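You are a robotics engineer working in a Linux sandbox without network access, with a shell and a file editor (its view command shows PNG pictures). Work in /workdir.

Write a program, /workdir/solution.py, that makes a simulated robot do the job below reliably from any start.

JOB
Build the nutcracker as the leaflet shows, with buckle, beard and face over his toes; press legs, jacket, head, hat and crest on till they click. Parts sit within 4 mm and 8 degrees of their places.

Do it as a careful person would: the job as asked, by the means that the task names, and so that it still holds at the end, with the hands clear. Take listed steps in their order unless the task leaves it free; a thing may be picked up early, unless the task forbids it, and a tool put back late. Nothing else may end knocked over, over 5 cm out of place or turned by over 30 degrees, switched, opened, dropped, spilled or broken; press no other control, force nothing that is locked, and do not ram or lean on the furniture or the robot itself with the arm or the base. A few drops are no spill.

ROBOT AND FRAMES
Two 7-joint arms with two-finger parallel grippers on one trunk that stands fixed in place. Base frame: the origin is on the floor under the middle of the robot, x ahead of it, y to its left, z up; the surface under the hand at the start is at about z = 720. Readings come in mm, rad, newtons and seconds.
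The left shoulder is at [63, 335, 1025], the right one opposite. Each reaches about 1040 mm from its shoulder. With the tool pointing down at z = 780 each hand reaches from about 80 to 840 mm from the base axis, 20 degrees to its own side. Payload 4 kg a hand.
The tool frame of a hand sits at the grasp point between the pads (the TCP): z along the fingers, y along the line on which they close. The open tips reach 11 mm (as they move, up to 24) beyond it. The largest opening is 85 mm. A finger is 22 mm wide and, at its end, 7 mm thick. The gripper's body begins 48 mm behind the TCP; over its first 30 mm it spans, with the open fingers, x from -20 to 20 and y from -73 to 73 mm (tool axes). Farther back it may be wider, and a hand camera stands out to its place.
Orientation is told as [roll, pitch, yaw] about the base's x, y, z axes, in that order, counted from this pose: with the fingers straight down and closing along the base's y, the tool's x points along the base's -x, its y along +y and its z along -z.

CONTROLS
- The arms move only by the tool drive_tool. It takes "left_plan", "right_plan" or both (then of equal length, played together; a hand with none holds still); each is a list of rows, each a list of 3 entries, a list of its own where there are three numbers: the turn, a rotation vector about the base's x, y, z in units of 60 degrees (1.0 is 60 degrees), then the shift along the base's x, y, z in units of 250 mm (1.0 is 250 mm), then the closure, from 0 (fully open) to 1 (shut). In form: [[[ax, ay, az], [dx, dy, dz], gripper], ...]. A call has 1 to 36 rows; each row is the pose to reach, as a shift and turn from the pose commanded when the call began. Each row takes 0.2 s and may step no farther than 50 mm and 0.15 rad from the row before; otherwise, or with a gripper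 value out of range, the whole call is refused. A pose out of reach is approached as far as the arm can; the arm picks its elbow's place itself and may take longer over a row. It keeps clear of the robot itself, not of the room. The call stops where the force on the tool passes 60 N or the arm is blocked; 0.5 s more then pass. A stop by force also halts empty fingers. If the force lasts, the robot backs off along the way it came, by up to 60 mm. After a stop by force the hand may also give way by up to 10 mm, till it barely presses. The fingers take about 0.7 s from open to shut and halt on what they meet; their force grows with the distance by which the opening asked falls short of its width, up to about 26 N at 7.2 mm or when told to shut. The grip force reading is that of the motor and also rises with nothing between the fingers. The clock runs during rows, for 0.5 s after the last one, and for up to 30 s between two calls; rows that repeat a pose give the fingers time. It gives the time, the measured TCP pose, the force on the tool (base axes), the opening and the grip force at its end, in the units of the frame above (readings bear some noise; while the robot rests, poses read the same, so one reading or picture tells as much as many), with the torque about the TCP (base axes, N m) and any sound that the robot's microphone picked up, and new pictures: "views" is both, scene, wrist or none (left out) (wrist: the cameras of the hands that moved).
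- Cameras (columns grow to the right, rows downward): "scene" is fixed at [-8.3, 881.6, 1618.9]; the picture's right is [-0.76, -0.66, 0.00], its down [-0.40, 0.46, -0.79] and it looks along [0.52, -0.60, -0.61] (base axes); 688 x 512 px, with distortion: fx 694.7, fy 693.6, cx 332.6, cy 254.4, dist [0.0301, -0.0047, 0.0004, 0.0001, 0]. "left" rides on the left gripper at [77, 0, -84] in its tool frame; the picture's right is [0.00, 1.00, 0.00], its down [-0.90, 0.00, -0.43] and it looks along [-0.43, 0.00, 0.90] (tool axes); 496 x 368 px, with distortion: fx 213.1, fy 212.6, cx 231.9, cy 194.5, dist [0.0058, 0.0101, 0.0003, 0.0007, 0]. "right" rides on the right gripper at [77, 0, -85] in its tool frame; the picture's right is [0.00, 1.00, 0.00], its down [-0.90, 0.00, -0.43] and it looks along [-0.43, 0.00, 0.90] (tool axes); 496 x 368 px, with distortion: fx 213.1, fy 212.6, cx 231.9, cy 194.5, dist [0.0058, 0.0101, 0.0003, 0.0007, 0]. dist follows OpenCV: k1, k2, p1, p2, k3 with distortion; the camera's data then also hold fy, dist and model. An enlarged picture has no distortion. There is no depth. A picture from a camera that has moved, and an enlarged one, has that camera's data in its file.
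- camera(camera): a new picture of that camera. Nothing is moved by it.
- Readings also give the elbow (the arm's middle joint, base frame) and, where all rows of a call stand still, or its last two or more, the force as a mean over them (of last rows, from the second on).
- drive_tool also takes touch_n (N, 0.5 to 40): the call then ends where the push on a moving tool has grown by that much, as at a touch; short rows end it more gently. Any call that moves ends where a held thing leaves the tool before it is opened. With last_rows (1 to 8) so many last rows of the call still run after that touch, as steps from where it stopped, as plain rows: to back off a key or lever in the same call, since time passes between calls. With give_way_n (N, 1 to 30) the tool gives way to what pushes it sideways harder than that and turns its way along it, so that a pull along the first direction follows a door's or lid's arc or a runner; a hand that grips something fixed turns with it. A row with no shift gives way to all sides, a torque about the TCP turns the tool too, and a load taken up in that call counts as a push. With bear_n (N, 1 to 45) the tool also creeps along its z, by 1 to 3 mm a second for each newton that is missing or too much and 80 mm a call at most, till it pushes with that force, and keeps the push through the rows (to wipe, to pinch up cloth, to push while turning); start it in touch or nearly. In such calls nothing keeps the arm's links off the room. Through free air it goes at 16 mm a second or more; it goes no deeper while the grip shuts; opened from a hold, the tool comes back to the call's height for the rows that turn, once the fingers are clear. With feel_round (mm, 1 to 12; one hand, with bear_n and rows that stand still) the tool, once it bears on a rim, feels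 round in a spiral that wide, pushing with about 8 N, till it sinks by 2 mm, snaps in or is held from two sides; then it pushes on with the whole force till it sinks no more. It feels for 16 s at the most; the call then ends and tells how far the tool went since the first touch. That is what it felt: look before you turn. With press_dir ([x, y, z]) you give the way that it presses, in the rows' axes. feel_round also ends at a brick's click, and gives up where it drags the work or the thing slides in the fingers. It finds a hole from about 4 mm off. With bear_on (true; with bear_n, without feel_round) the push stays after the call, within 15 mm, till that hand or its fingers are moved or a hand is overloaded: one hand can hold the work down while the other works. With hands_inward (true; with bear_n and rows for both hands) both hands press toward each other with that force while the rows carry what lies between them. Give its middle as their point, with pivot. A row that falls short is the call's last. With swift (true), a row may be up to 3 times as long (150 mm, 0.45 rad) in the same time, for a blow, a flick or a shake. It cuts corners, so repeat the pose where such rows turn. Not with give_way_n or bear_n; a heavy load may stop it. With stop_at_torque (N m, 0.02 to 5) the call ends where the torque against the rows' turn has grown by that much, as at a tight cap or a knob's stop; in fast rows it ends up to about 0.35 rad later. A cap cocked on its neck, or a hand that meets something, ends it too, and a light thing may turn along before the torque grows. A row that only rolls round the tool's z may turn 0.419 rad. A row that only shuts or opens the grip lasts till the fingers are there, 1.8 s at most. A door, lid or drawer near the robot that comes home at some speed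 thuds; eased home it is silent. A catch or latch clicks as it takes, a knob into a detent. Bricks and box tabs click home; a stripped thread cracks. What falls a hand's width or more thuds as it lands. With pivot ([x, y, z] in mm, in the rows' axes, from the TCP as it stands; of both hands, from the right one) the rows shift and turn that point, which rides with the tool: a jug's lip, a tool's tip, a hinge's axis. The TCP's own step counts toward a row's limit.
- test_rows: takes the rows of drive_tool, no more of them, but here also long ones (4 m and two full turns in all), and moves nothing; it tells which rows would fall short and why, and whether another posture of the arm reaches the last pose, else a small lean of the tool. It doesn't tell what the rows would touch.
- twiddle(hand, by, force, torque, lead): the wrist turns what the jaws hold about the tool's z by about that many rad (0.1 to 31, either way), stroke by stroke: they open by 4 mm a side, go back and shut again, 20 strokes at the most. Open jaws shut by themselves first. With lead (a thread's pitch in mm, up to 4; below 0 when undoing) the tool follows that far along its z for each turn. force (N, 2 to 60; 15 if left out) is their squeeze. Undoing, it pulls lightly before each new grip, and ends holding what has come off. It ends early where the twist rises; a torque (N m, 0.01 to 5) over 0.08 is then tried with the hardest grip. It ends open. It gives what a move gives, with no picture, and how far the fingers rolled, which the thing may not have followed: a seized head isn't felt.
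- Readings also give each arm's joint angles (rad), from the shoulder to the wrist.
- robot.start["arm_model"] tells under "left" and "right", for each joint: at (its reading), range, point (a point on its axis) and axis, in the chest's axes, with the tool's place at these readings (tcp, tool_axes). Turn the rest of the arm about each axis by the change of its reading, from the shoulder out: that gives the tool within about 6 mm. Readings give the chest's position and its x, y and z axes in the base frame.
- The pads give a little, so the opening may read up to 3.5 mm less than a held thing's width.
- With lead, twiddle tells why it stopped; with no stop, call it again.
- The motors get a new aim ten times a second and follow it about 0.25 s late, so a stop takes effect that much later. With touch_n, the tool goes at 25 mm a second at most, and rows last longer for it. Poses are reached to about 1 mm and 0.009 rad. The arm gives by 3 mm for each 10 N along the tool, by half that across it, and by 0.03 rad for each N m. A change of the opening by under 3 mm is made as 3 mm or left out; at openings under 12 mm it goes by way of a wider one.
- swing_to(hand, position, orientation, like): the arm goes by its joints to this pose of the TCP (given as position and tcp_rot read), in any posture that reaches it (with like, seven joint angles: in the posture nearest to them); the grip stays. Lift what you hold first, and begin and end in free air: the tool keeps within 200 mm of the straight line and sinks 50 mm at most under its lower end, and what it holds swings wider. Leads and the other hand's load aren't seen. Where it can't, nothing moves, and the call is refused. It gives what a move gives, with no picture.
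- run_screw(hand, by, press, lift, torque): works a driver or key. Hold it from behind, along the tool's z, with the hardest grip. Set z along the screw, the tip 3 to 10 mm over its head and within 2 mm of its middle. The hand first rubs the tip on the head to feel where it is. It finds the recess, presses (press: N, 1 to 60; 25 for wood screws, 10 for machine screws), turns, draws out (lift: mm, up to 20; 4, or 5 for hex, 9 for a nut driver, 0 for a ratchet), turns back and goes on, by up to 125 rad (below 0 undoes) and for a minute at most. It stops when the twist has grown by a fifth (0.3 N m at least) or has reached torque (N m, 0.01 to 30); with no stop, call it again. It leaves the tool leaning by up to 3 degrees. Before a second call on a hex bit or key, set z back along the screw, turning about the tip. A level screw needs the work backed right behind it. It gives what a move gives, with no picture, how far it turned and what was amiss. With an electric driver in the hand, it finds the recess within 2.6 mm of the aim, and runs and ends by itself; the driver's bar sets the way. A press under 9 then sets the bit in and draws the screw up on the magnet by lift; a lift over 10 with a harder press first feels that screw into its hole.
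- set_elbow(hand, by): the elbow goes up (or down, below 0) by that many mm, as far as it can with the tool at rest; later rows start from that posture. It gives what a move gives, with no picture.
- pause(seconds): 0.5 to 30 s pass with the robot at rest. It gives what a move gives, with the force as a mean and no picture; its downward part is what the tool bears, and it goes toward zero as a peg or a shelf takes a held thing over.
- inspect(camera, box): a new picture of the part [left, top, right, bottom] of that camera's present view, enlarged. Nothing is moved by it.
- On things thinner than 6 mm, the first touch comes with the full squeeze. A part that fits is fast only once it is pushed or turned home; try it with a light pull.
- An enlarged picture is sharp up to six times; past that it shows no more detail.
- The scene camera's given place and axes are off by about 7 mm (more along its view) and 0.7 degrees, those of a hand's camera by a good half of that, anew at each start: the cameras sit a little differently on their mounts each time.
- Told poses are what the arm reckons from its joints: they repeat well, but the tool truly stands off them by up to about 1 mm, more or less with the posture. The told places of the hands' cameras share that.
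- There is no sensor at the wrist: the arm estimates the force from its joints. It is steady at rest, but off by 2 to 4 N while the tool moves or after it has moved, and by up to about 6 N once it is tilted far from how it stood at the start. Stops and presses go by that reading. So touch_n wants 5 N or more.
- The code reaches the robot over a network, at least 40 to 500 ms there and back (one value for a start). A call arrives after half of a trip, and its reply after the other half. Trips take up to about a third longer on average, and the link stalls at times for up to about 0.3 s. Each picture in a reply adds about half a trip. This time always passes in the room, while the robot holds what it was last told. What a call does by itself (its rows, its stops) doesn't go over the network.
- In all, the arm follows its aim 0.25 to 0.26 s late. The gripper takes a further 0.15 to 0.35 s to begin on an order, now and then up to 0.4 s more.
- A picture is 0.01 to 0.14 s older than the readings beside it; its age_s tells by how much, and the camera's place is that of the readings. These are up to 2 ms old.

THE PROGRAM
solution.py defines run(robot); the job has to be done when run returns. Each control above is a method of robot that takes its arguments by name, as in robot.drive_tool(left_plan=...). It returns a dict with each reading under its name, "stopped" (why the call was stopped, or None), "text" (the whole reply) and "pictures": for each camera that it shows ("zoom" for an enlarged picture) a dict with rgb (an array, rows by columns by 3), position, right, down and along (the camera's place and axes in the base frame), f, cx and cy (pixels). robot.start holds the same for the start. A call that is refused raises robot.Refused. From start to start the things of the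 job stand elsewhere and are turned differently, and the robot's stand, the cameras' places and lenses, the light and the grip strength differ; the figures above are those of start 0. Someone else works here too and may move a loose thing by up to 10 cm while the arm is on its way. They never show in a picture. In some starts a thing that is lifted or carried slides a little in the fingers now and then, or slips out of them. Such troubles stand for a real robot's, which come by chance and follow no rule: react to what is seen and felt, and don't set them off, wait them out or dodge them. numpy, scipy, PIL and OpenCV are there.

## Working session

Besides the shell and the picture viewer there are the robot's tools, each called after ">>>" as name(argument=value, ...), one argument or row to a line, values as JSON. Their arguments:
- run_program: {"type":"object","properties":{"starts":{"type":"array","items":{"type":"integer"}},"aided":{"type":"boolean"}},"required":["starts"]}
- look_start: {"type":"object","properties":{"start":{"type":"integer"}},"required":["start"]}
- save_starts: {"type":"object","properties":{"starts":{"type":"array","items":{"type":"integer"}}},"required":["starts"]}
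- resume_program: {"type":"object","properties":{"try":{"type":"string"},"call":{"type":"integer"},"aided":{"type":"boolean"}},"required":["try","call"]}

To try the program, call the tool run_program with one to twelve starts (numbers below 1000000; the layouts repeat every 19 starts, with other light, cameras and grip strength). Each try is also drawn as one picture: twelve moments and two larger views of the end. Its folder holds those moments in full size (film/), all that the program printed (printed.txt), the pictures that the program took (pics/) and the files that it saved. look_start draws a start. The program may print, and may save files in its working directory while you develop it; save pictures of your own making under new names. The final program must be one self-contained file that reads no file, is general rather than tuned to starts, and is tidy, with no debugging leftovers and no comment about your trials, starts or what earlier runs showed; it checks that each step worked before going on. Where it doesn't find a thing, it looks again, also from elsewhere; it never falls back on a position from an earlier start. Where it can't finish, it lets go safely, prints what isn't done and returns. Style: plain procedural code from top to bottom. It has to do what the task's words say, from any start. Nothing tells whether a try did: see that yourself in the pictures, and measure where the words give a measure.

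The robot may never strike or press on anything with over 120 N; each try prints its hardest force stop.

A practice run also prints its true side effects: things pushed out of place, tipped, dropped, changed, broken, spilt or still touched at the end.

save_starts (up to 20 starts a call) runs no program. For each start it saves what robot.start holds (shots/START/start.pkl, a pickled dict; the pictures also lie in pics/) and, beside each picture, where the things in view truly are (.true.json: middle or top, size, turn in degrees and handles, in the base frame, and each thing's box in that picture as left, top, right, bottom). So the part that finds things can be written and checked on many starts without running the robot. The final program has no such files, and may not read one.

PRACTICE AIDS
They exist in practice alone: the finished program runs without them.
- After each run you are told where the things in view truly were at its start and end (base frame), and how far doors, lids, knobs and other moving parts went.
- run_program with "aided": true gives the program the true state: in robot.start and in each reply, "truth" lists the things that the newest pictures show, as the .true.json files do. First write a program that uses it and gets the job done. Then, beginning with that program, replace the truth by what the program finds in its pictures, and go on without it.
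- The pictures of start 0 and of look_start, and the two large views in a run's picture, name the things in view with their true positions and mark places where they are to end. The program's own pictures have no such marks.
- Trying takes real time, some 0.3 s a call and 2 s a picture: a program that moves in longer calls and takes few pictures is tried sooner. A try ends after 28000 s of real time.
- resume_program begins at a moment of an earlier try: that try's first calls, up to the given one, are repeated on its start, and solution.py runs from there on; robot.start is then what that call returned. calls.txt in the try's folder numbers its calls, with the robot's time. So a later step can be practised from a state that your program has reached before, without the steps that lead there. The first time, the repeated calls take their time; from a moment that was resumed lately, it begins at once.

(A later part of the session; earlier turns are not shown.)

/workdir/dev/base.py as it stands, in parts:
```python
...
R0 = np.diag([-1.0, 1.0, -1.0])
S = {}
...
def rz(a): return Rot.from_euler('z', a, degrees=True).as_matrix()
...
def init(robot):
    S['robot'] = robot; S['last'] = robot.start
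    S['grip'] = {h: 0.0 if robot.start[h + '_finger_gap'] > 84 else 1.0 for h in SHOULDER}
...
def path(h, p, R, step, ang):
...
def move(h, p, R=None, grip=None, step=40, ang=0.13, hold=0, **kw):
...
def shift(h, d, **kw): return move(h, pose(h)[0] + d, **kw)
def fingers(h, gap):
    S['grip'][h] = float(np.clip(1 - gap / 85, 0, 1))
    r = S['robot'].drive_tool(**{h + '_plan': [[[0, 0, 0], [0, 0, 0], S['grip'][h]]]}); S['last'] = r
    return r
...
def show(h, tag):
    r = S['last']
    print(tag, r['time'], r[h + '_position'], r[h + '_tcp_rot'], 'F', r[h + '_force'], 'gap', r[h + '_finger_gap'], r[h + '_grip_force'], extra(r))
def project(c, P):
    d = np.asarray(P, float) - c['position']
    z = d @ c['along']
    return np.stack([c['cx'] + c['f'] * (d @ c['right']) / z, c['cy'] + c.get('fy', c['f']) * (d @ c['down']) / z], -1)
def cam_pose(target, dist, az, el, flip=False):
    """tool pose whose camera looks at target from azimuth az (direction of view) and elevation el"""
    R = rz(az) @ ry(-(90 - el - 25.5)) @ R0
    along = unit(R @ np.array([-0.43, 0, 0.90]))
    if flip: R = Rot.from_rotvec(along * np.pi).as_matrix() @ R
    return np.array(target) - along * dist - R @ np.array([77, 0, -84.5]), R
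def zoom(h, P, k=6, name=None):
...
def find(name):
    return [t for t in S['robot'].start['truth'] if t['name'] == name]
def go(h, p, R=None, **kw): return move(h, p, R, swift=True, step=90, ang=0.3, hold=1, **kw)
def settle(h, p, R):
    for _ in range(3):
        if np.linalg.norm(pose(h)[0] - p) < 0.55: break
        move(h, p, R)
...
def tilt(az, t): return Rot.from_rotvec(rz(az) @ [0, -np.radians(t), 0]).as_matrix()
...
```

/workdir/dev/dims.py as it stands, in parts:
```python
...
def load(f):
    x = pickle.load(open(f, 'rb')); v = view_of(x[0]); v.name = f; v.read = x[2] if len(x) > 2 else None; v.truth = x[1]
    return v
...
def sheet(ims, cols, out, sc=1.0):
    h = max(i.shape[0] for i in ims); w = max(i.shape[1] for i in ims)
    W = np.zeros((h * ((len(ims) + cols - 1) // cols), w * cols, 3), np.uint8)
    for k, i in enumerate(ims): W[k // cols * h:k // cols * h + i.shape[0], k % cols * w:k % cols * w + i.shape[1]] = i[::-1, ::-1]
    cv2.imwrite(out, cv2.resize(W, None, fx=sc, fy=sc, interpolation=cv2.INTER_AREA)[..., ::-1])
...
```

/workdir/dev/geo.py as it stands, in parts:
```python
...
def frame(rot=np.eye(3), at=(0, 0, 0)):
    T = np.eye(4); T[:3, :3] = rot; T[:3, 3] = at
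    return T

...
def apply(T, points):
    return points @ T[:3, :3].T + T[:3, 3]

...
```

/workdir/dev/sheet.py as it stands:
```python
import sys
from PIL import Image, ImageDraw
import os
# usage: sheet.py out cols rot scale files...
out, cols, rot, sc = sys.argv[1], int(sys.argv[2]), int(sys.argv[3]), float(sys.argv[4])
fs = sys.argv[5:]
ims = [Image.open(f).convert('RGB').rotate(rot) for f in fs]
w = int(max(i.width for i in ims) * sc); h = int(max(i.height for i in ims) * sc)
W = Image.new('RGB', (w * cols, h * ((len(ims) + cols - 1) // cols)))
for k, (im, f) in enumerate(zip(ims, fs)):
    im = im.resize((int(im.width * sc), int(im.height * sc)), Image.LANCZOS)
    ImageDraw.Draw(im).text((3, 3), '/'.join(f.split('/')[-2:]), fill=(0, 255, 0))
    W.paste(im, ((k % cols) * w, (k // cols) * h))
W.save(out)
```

View /tmp/a.png

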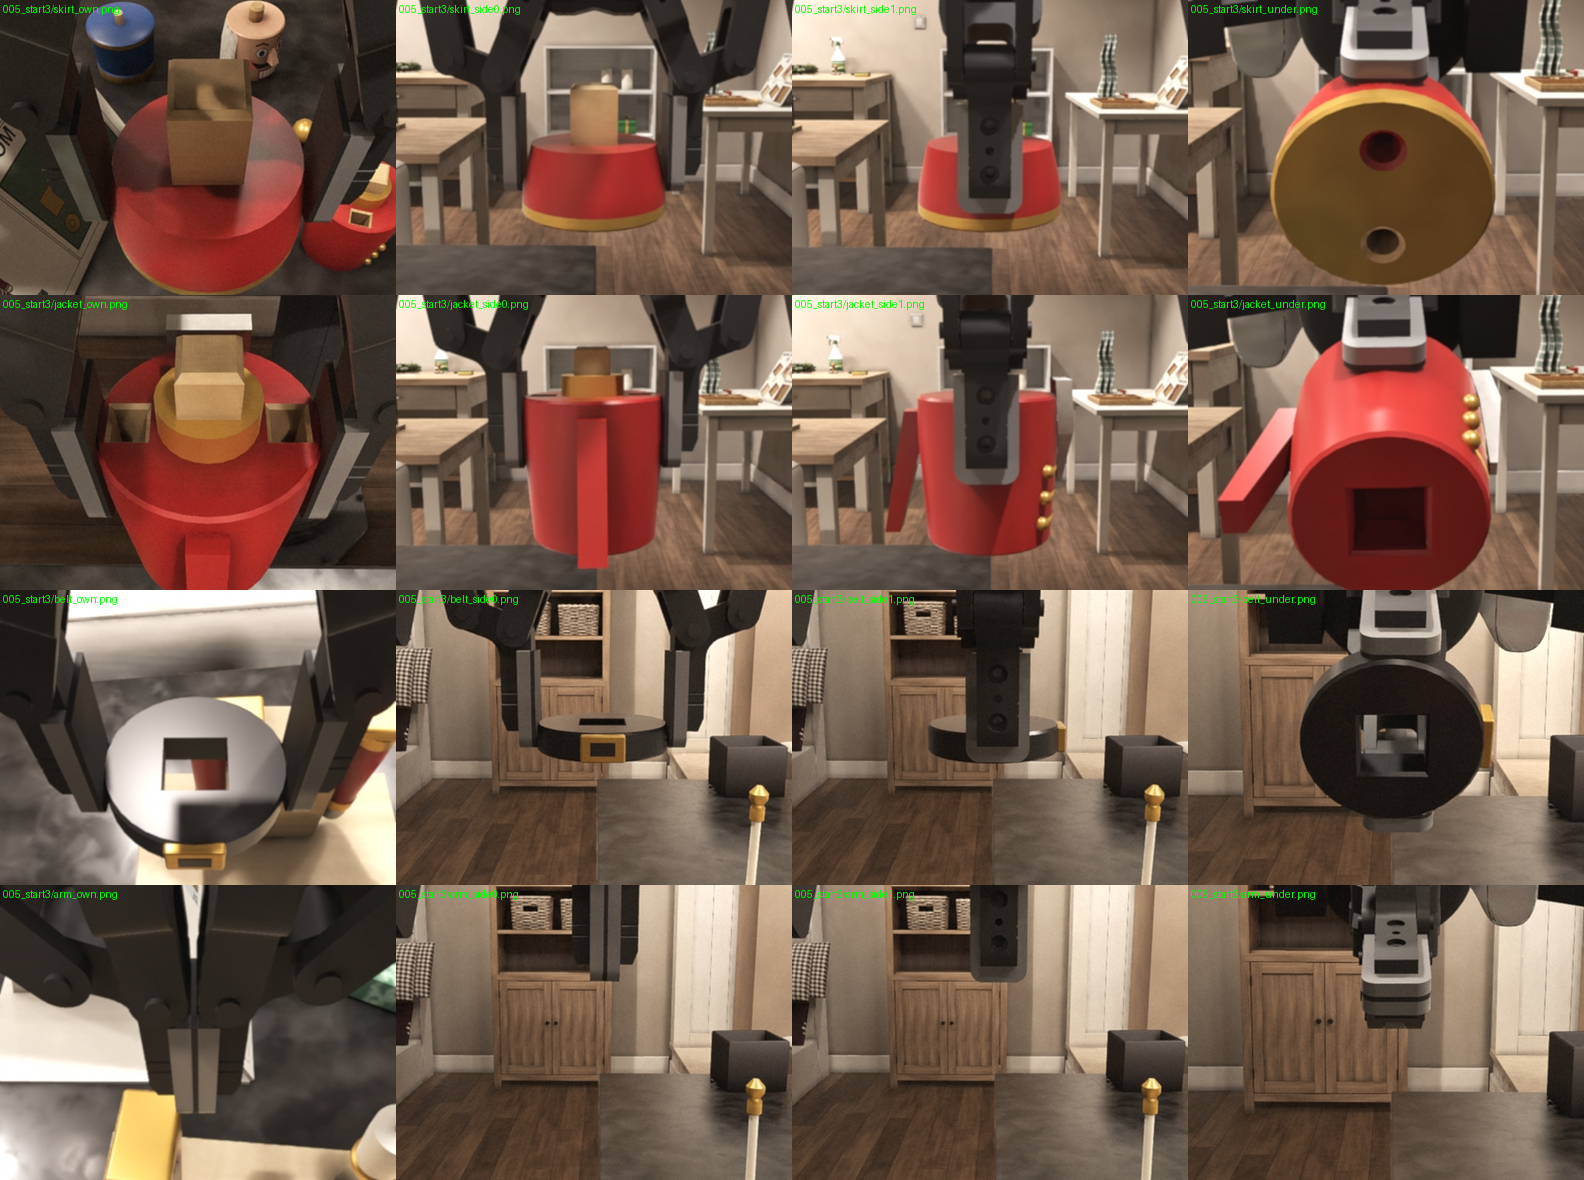

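View /tmp/b.png

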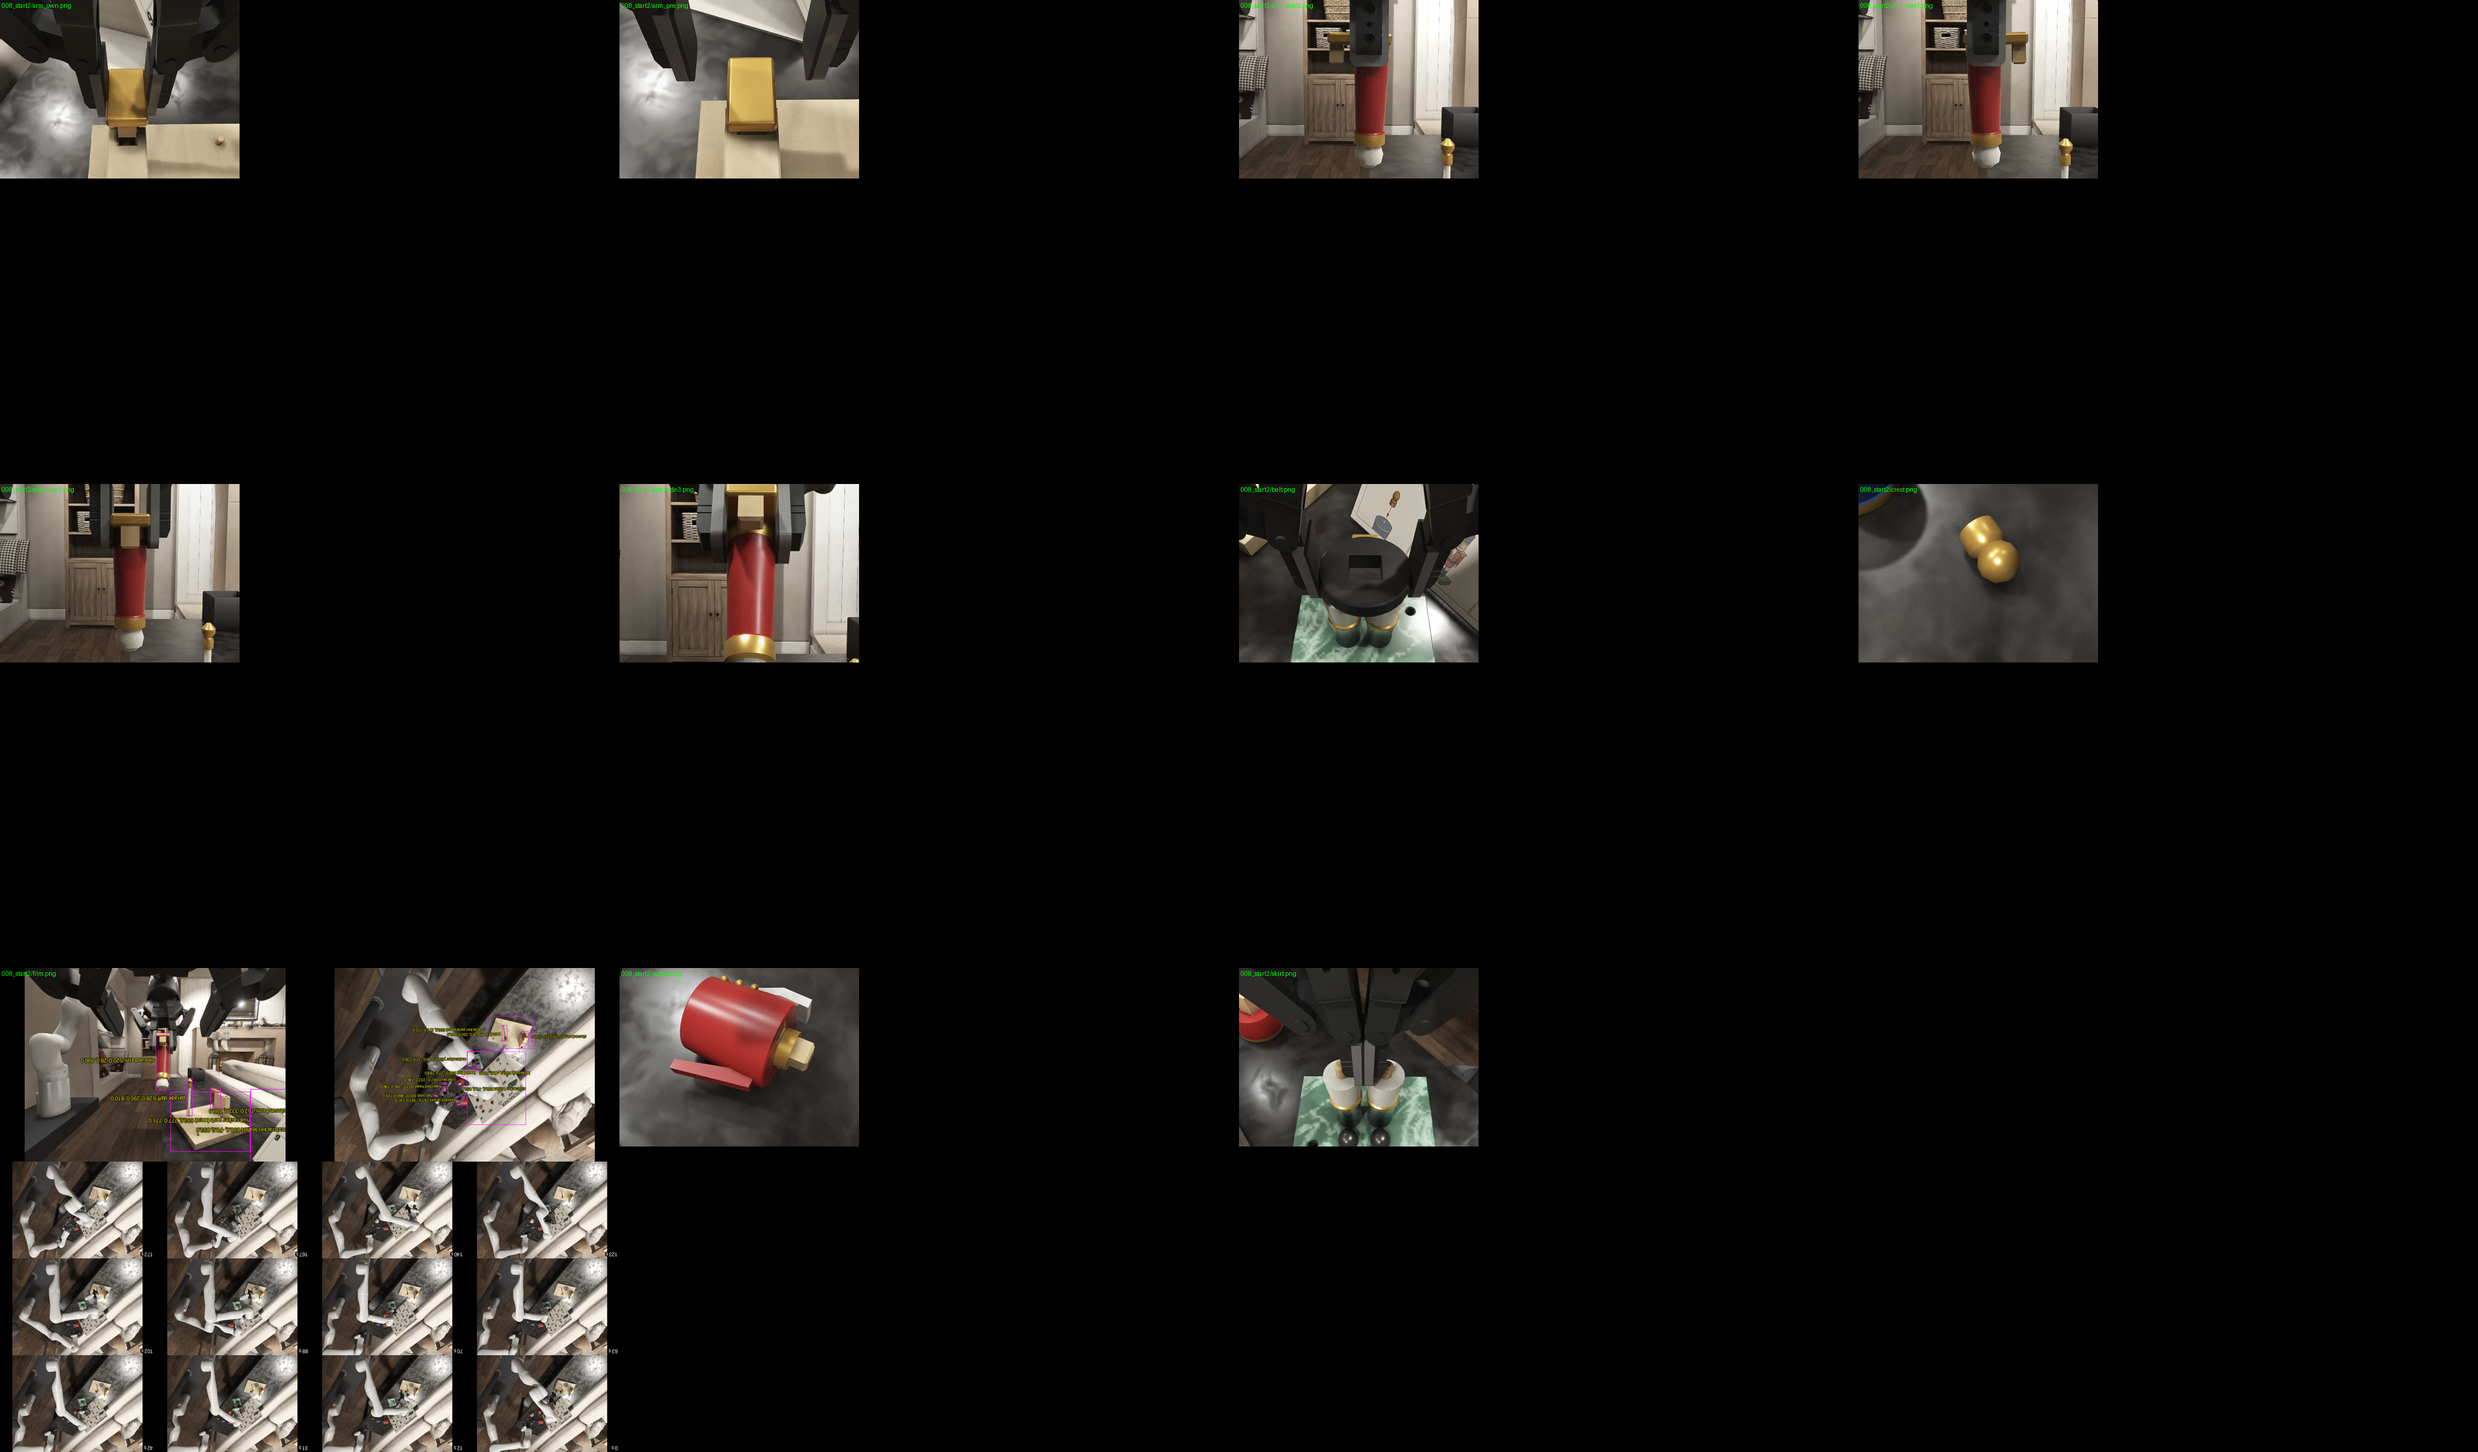

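```bash
cd /workdir; cat > dev/lay.py <<'E'
import json, numpy as np
def layout(s):
    out = {}
    for c in ('scene', 'left', 'right'):
        for t in json.load(open(f'/workdir/shots/{s}/pics/000_{c}.true.json')):
            out[t['name'], tuple(np.round(t.get('middle', t.get('top', [0]))))] = t
    return list(out.values())
E
head -c 900 shots/0/pics/000_scene.true.json; echo; awk '/^START/{printf "\n%s %s ", $1,$2} /sleeved|plinth|parts board/{printf "| %s %s %s %s %s", $2,$3,$4,$5,$(NF-3)}' layouts.txt; echo; awk '/^START/{printf "\n%s %s ", $1,$2} /jacket|crest|head|tall|skirt|leaflet/{printf "| %s %s %s ", $2,$3,$4}' layouts.txt | sed 's/\.0//g'; grep -v START layouts.txt | awk '{print $1,$2}' | sort | uniq -c
```

```text
{"time_s": 0.0, "things": [{"name": "nutcracker plinth", "centre": [642.0, 133.0, 738.0], "size": [130.0, 94.0, 37.0], "yaw": 151.0, "tilt": 0, "foot_top_z": [720.0, 757.0], "box": [296, 281, 366, 343]}, {"name": "coat skirt", "centre": [625.0, -17.0, 746.0], "size": [57.0, 57.0, 51.0], "yaw": 1.0, "tilt": 0, "foot_top_z": [720.0, 771.0], "box": [370, 259, 399, 291]}, {"name": "buckled belt", "centre": [693.0, 403.0, 746.0], "size": [52.0, 55.0, 11.0], "yaw": -97.0, "tilt": 0, "foot_top_z": [741.0, 752.0], "box": [187, 360, 219, 386]}, {"name": "sleeved arm", "centre": [754.0, 318.0, 795.0], "size": [38.0, 22.0, 83.0], "yaw": -97.0, "tilt": 3, "foot_top_z": [753.0, 838.0], "box": [200, 287, 223, 326]}, {"name": "sleeved arm", "centre": [762.0, 381.0, 795.0], "size": [38.0, 22.0, 83.0], "yaw": 83.0, "tilt": 3, "foot_top_z": [753.0, 838.0], "box": [166, 302, 192, 348]}, {"name": "parade st

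START 0 | parts board [684.0, 359.0, -97.0| plinth [642.0, 133.0, 738.0] 151.0| arm [754.0, 318.0, 795.0] -97.0| arm [762.0, 381.0, 795.0] 83.0
START 1 | parts board [665.0, 445.0, -83.0| plinth [658.0, 146.0, 738.0] -90.0| arm [736.0, 486.0, 795.0] 97.0| arm [744.0, 423.0, 795.0] -83.0
START 2 | parts board [693.0, 276.0, -70.0| plinth [649.0, -31.0, 738.0] 141.0| arm [752.0, 331.0, 795.0] 110.0| arm [774.0, 272.0, 795.0] -70.0
START 3 | parts board [725.0, 318.0, -96.0| plinth [640.0, 36.0, 738.0] 61.0| arm [796.0, 279.0, 795.0] -96.0| arm [803.0, 342.0, 795.0] 84.0
START 4 | parts board [683.0, 412.0, -85.0| plinth [679.0, 127.0, 738.0] 82.0| arm [755.0, 451.0, 795.0] 95.0| arm [761.0, 388.0, 795.0] -85.0
START 5 | parts board [660.0, 342.0, -90.0| plinth [653.0, 155.0, 738.0] 93.0| arm [735.0, 311.0, 795.0] -90.0| arm [735.0, 374.0, 795.0] 90.0
START 6 | parts board [685.0, 467.0, -100.0| plinth [640.0, 123.0, 738.0] 113.0| arm [753.0, 422.0, 795.0] -100.0| arm [765.0, 485.0, 795.0] 80.0
START 7 | parts board [690.0, 373.0, -106.0| plinth [667.0, 135.0, 738.0] -64.0| arm [754.0, 322.0, 795.0] -106.0| arm [771.0, 383.0, 795.0] 74.0
START 8 | parts board [662.0, 424.0, -85.0| plinth [641.0, 129.0, 738.0] 24.0| arm [734.0, 463.0, 795.0] 95.0| arm [739.0, 399.0, 795.0] -85.0
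START 9 | parts board [700.0, 391.0, -98.0| plinth [646.0, 75.0, 738.0] 4.0| arm [770.0, 349.0, 795.0] -98.0| arm [779.0, 412.0, 795.0] 82.0
START 10 | parts board [686.0, 443.0, -92.0| plinth [646.0, 93.0, 738.0] 68.0| arm [759.0, 409.0, 795.0] -92.0| arm [762.0, 472.0, 795.0] 88.0
START 11 | parts board [673.0, 470.0, -78.0| plinth [651.0, 182.0, 738.0] -96.0| arm [740.0, 517.0, 795.0] 102.0| arm [753.0, 455.0, 795.0] -78.0
START 12 | parts board [695.0, 384.0, -82.0| plinth [664.0, 26.0, 738.0] -81.0| arm [765.0, 426.0, 795.0] 98.0| arm [774.0, 363.0, 795.0] -82.0
START 13 | parts board [702.0, 358.0, -81.0| plinth [654.0, 76.0, 738.0] 41.0| arm [771.0, 401.0, 795.0] 99.0| arm [781.0, 338.0, 795.0] -81.0
START 14 | parts board [704.0, 369.0, -96.0| plinth [646.0, 34.0, 738.0] -140.0| arm [776.0, 330.0, 795.0] -96.0| arm [782.0, 393.0, 795.0] 84.0
START 15 | parts board [770.0, 326.0, -106.0| plinth [627.0, 18.0, 738.0] -117.0| arm [833.0, 275.0, 795.0] -106.0| arm [851.0, 336.0, 795.0] 74.0
START 16 | parts board [700.0, 439.0, -105.0| plinth [636.0, 218.0, 738.0] -15.0| arm [764.0, 390.0, 795.0] -105.0| arm [780.0, 451.0, 795.0] 75.0
START 17 | parts board [662.0, 401.0, -96.0| plinth [632.0, 140.0, 738.0] -110.0| arm [734.0, 362.0, 795.0] -96.0| arm [740.0, 425.0, 795.0] 84.0
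START 18 | plinth [652.0, 159.0, 738.0] 163.0| arm [833.0, 462.0, 795.0] 93.0| arm [836.0, 399.0, 795.0] -87.0

START 0 | jacket [641, -351, | skirt [625, -17, | crest [584, -220, | leaflet [860, -41, | head [761, -334, | hat [676, -111, 
START 1 | jacket [875, -240, | skirt [694, -16, | crest [759, -179, | head [595, -302, | hat [594, -20, 
START 2 | jacket [791, -387, | skirt [670, -231, | crest [605, -466, | leaflet [850, -78, | head [603, -345, | hat [687, -443, 
START 3 | jacket [577, -205, | skirt [643, -105, | crest [608, -292, | head [669, -366, | hat [778, -337, 
START 4 | jacket [592, -128, | skirt [682, -10, | crest [879, -201, | leaflet [860, 60, | head [818, -272, | hat [689, -169, 
START 5 | jacket [621, -408, | skirt [707, -48, | crest [675, -292, | head [624, -92, | hat [798, -313, 
START 6 | jacket [669, -176, | skirt [635, -15, | crest [697, -346, | head [562, -283, | hat [810, -160, 
START 7 | jacket [662, -110, | skirt [666, -279, | crest [751, -387, | head [703, -470, | hat [778, -299, 
START 8 | jacket [575, -185, | skirt [906, -220, | crest [745, -239, | head [613, -313, | hat [576, -12, 
START 9 | jacket [703, -365, | skirt [798, -258, | crest [643, -240, | head [587, -158, | hat [697, -144, 
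START 10 | jacket [874, -242, | skirt [570, -130, | crest [806, -181, | head [668, -250, | hat [681, -75, 
START 11 | jacket [587, -72, | skirt [702, 21, | crest [717, -82, | head [671, -228, | hat [836, -210, 
START 12 | jacket [718, -390, | skirt [615, 196, | crest [825, -320, | head [662, -160, | hat [808, -234, 
START 13 | jacket [629, -111, | skirt [723, -174, | crest [768, -290, | leaflet [869, -38, | head [601, -353, | hat [630, -204, 
START 14 | jacket [585, -245, | skirt [672, -127, | crest [737, -258, | head [643, -409, | hat [897, -294, 
START 15 | jacket [586, -237, | skirt [765, -437, | crest [704, -118, | head [683, -338, | hat [634, -120, 
START 16 | jacket [614, -361, | skirt [687, 82, | crest [694, 7, | head [637, -97, | hat [845, -217, 
START 17 | jacket [602, -208, | skirt [612, -113, | crest [799, -387, | head [725, -239, | hat [841, -242, 
START 18 | jacket [606, -224, | skirt [620, -35, | crest [643, -142, | head [692, -378, | hat [781, -247,      38 booted leg
     19 braided jacket
     19 buckled belt
     19 coat skirt
     19 hat crest
      4 nutcracker leaflet
     18 nutcracker parts
     19 nutcracker plinth
     19 painted head
     19 parade staff
     38 sleeved arm
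     19 tall hat
```

```bash
cd /workdir; cat dev/base.py > solution.py; cat >> solution.py <<'E'
def wide(h, name):
    r = S['robot'].camera(camera=h); z = r['pictures'][h]
    cv2.imwrite(name + '.png', z['rgb'][..., ::-1]); pickle.dump((z, None, {k: v for k, v in S['last'].items() if k not in ('pictures', 'truth')}), open(name + '.pkl', 'wb'))
def run(robot):
    init(robot)
    arms = sorted(find('sleeved arm'), key=lambda t: -t['centre'][0])
    go('left', [450, 170, 850], R0)
    go('right', *cam_pose([470, 170, 930], 330, 90, 0))
    zoom('right', [470, 170, 960], 1.6, 'hand_x')
    go('left', [450, 170, 850], rz(-90) @ R0)
    zoom('right', [450, 170, 960], 1.6, 'hand_y85')
    zoom('right', [450, 170, 880], 3, 'fing_y85')
    fingers('left', 52); zoom('right', [450, 170, 880], 3, 'fing_y52')
    fingers('left', 20); zoom('right', [450, 170, 880], 3, 'fing_y20')
    go('left', [450, 170, 850], R0); zoom('right', [450, 170, 880], 3, 'fing_x20')
    go('right', [450, -300, 1000], R0)
    go('left', [550, 330, 980], R0)
    for k, (t, deep) in enumerate(zip(arms, (3, 9))):
        A = rz(t['yaw']); o = np.array(t['centre']) + A @ [1.8, 0, 35]
        side = 1 if (A @ [0, 1, 0])[0] > 0 else -1
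        out = A @ [0, side, 0]; az = np.degrees(np.arctan2(out[1], out[0]))
        R = tilt(az, 17 if k == 0 else 14) @ rz(az + 90) @ R0
        p = o + A @ [7.7, 0, -1] + R[:, 2] * (deep - 24.8)
        go('left', p - 50 * R[:, 2], R); fingers('left', 38); show('left', 'pre')
        zoom('left', o, 2.5, f'pre{k}')
        move('left', p, R, step=12); settle('left', p, R); show('left', 'at'); zoom('left', o, 2.5, f'at{k}')
        fingers('left', 0); show('left', 'grip'); zoom('left', o, 2.5, f'grip{k}')
        for i in range(4):
            shift('left', [0, 0, 5], step=2.5); show('left', 'lift')
        zoom('left', o + [0, 0, 20], 2.5, f'lift{k}')
        for i in range(4):
            shift('left', [0, 0, -5], step=2.5); show('left', 'down')
        zoom('left', o, 2.5, f'back{k}')
        fingers('left', 38); shift('left', -50 * R[:, 2])
E
```

```text
(no output)
```

>>> run_program(
  starts=[15],
  aided=true,
)

```text
start 15: the program ran to its end; ended at 63 s after 54 calls; force stops 0; side effects: none; picture: runs/009_start15/film.png
truly, at the start (base frame, mm): nutcracker plinth middle [627.0, 18.0, 738.0], turned -117.0 degrees; coat skirt middle [765.0, -437.0, 746.0], turned 30.0 degrees; buckled belt middle [786.0, 368.0, 746.0], turned -106.0 degrees; sleeved arm middle [833.0, 275.0, 795.0], turned -106.0 degrees; sleeved arm middle [851.0, 336.0, 795.0], turned 74.0 degrees; parade staff middle [728.0, 380.0, 810.0], turned -106.0 degrees; booted leg middle [672.0, 292.0, 780.0], turned -106.0 degrees; booted leg middle [729.0, 275.0, 780.0], turned -106.0 degrees; braided jacket middle [586.0, -237.0, 747.0], turned 119.0 degrees; painted head middle [683.0, -338.0, 746.0], turned -18.0 degrees; tall hat middle [634.0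, -120.0, 744.0], turned -62.0 degrees; hat crest middle [704.0, -118.0, 729.0], turned -76.0 degrees; nutcracker parts board middle [770.0, 326.0, 775.0], turned -106.0 degrees
truly, at the end (base frame, mm): nutcracker plinth middle [627.0, 18.0, 738.0], turned -117.0 degrees; coat skirt middle [765.0, -437.0, 746.0], turned 30.0 degrees; buckled belt middle [786.0, 368.0, 746.0], turned -106.0 degrees; sleeved arm middle [832.0, 275.0, 795.0], turned -110.0 degrees; sleeved arm middle [851.0, 336.0, 795.0], turned 74.0 degrees; parade staff middle [728.0, 379.0, 810.0], turned -106.0 degrees; booted leg middle [672.0, 292.0, 780.0], turned -106.0 degrees; booted leg middle [730.0, 275.0, 780.0], turned -106.0 degrees; braided jacket middle [586.0, -237.0, 747.0], turned 119.0 degrees; painted head middle [683.0, -338.0, 746.0], turned -18.0 degrees; tall hat middle [634.0, -120.0, 744.0], turned -62.0 degrees; hat crest middle [704.0, -118.0, 729.0], turned -76.0 degrees; nutcracker parts board middle [770.0, 326.0, 775.0], turned -106.0 degrees; nutcracker leaflet middle [863.0, -21.0, 853.0], turned -92.0 degrees
pre 27.4 [833.3, 350.4, 897.4] [-0.293, -0.002, 1.293] F [-0.8, -1.4, 0.4] gap 38.4 0.0 []
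at 29.4 [847.7, 346.7, 849.7] [-0.299, 0.002, 1.292] F [-0.6, -1.1, 1.5] gap 38.4 0.1 []
grip 31.1 [848.1, 347.1, 851.2] [-0.299, 0.002, 1.292] F [-0.9, -0.7, 1.8] gap 23.7 33.9 []
lift 32.5 [847.5, 347.0, 854.3] [-0.299, 0.002, 1.292] F [-0.1, -2.2, -1.6] gap 23.2 33.6 []
lift 33.6 [847.8, 347.1, 858.9] [-0.295, 0.0, 1.29] F [-2.8, -0.5, -3.2] gap 23.2 33.5 []
lift 34.7 [848.4, 347.0, 864.6] [-0.3, 0.002, 1.291] F [1.5, -1.1, -1.4] gap 23.2 33.8 []
lift 35.8 [848.2, 347.3, 869.9] [-0.298, 0.002, 1.291] F [0.0, -1.9, -0.7] gap 23.2 33.0 []
down 37.2 [848.4, 347.2, 864.4] [-0.298, 0.002, 1.291] F [0.4, -0.8, 0.4] gap 23.2 33.5 []
down 38.3 [848.3, 346.8, 860.6] [-0.298, 0.002, 1.291] F [-0.6, -0.8, 2.5] gap 23.2 34.0 []
down 39.4 [847.7, 347.1, 853.9] [-0.295, 0.002, 1.291] F [-0.4, -1.6, 0.4] gap 23.2 33.7 []
down 40.5 [847.7, 347.0, 852.2] [-0.297, 0.002, 1.29] F [-2.8, -0.1, 4.4] gap 23.2 33.5 []
pre 45.7 [816.0, 270.1, 892.1] [-0.244, 0.002, 1.286] F [0.0, -0.4, -0.7] gap 37.5 0.1 []
at 49.5 [826.7, 266.9, 844.8] [-0.246, -0.005, 1.29] F [1.0, -1.0, 1.3] gap 37.5 0.1 []
grip 51.0 [826.4, 266.9, 845.0] [-0.243, -0.005, 1.29] F [1.2, -1.0, 2.0] gap 22.1 34.3 []
lift 52.4 [825.6, 266.7, 846.0] [-0.241, 0.0, 1.288] F [-0.4, -0.5, -4.2] gap 22.1 33.5 []
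lift 53.7 [826.8, 266.9, 854.5] [-0.246, -0.005, 1.29] F [0.9, 0.2, -0.8] gap 22.1 33.7 []
lift 54.8 [826.4, 266.9, 859.6] [-0.246, -0.005, 1.29] F [0.5, -1.1, -1.4] gap 22.1 33.9 []
lift 55.9 [826.3, 267.0, 865.2] [-0.246, -0.005, 1.29] F [0.2, -1.4, -1.4] gap 22.1 34.2 []
down 57.3 [826.7, 267.7, 859.0] [-0.246, -0.005, 1.29] F [0.8, -2.0, 0.2] gap 22.1 33.9 []
down 58.4 [826.6, 266.8, 853.8] [-0.246, -0.005, 1.29] F [-0.1, -1.4, 1.5] gap 22.1 33.5 []
down 59.5 [826.2, 266.9, 850.0] [-0.244, -0.005, 1.29] F [-0.1, -1.0, 1.5] gap 22.1 33.5 []
down 60.5 [826.4, 267.0, 845.9] [-0.246, -0.005, 1.29] F [-1.5, -2.1, 3.7] gap 22.1 34.0 []
```

```bash
cd /workdir; python3 dev/sheet.py /tmp/a.png 5 180 0.7 runs/009_start15/{pre,at,grip,lift,back}0.png runs/009_start15/{pre,at,grip,lift,back}1.png; cat > /tmp/h.py <<'E'
import sys; sys.path.insert(0,'/workdir/dev')
from dims import *
ims=[]
for n in ['hand_x','hand_y85','fing_y85','fing_y52','fing_y20','fing_x20']:
    v=load(f'/workdir/runs/009_start15/{n}.pkl'); r=v.read
    T=frame(Rot.from_euler('xyz',r['left_tcp_rot']).as_matrix()@np.diag([-1.,1,-1]), r['left_position'])
    im=cv2.resize(v.rgb,None,fx=1.6,fy=1.6,interpolation=cv2.INTER_CUBIC); im=(255*(im/255.)**0.6).astype(np.uint8)
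    st=20 if 'hand' in n else 10
    for a in np.arange(-120,121,st):
        for z in np.arange(-320,31,st):
            P=np.array([a,0,z] if '_x' in n else [0,a,z],float)
            u,w=(project(v,apply(T,P))[0]+.5)*1.6
            cv2.circle(im,(int(u),int(w)),2 if a==0 or z%100==0 else 1,(255,0,0) if a==0 or z%100==0 else (0,200,0),-1)
    ims.append(im); print(n,r['left_finger_gap'])
sheet(ims,2,'/tmp/b.png')
E
python3 /tmp/h.py
```

```text
hand_x 85.1
hand_y85 85.1
fing_y85 85.1
fing_y52 52.4
fing_y20 20.5
fing_x20 20.5
```

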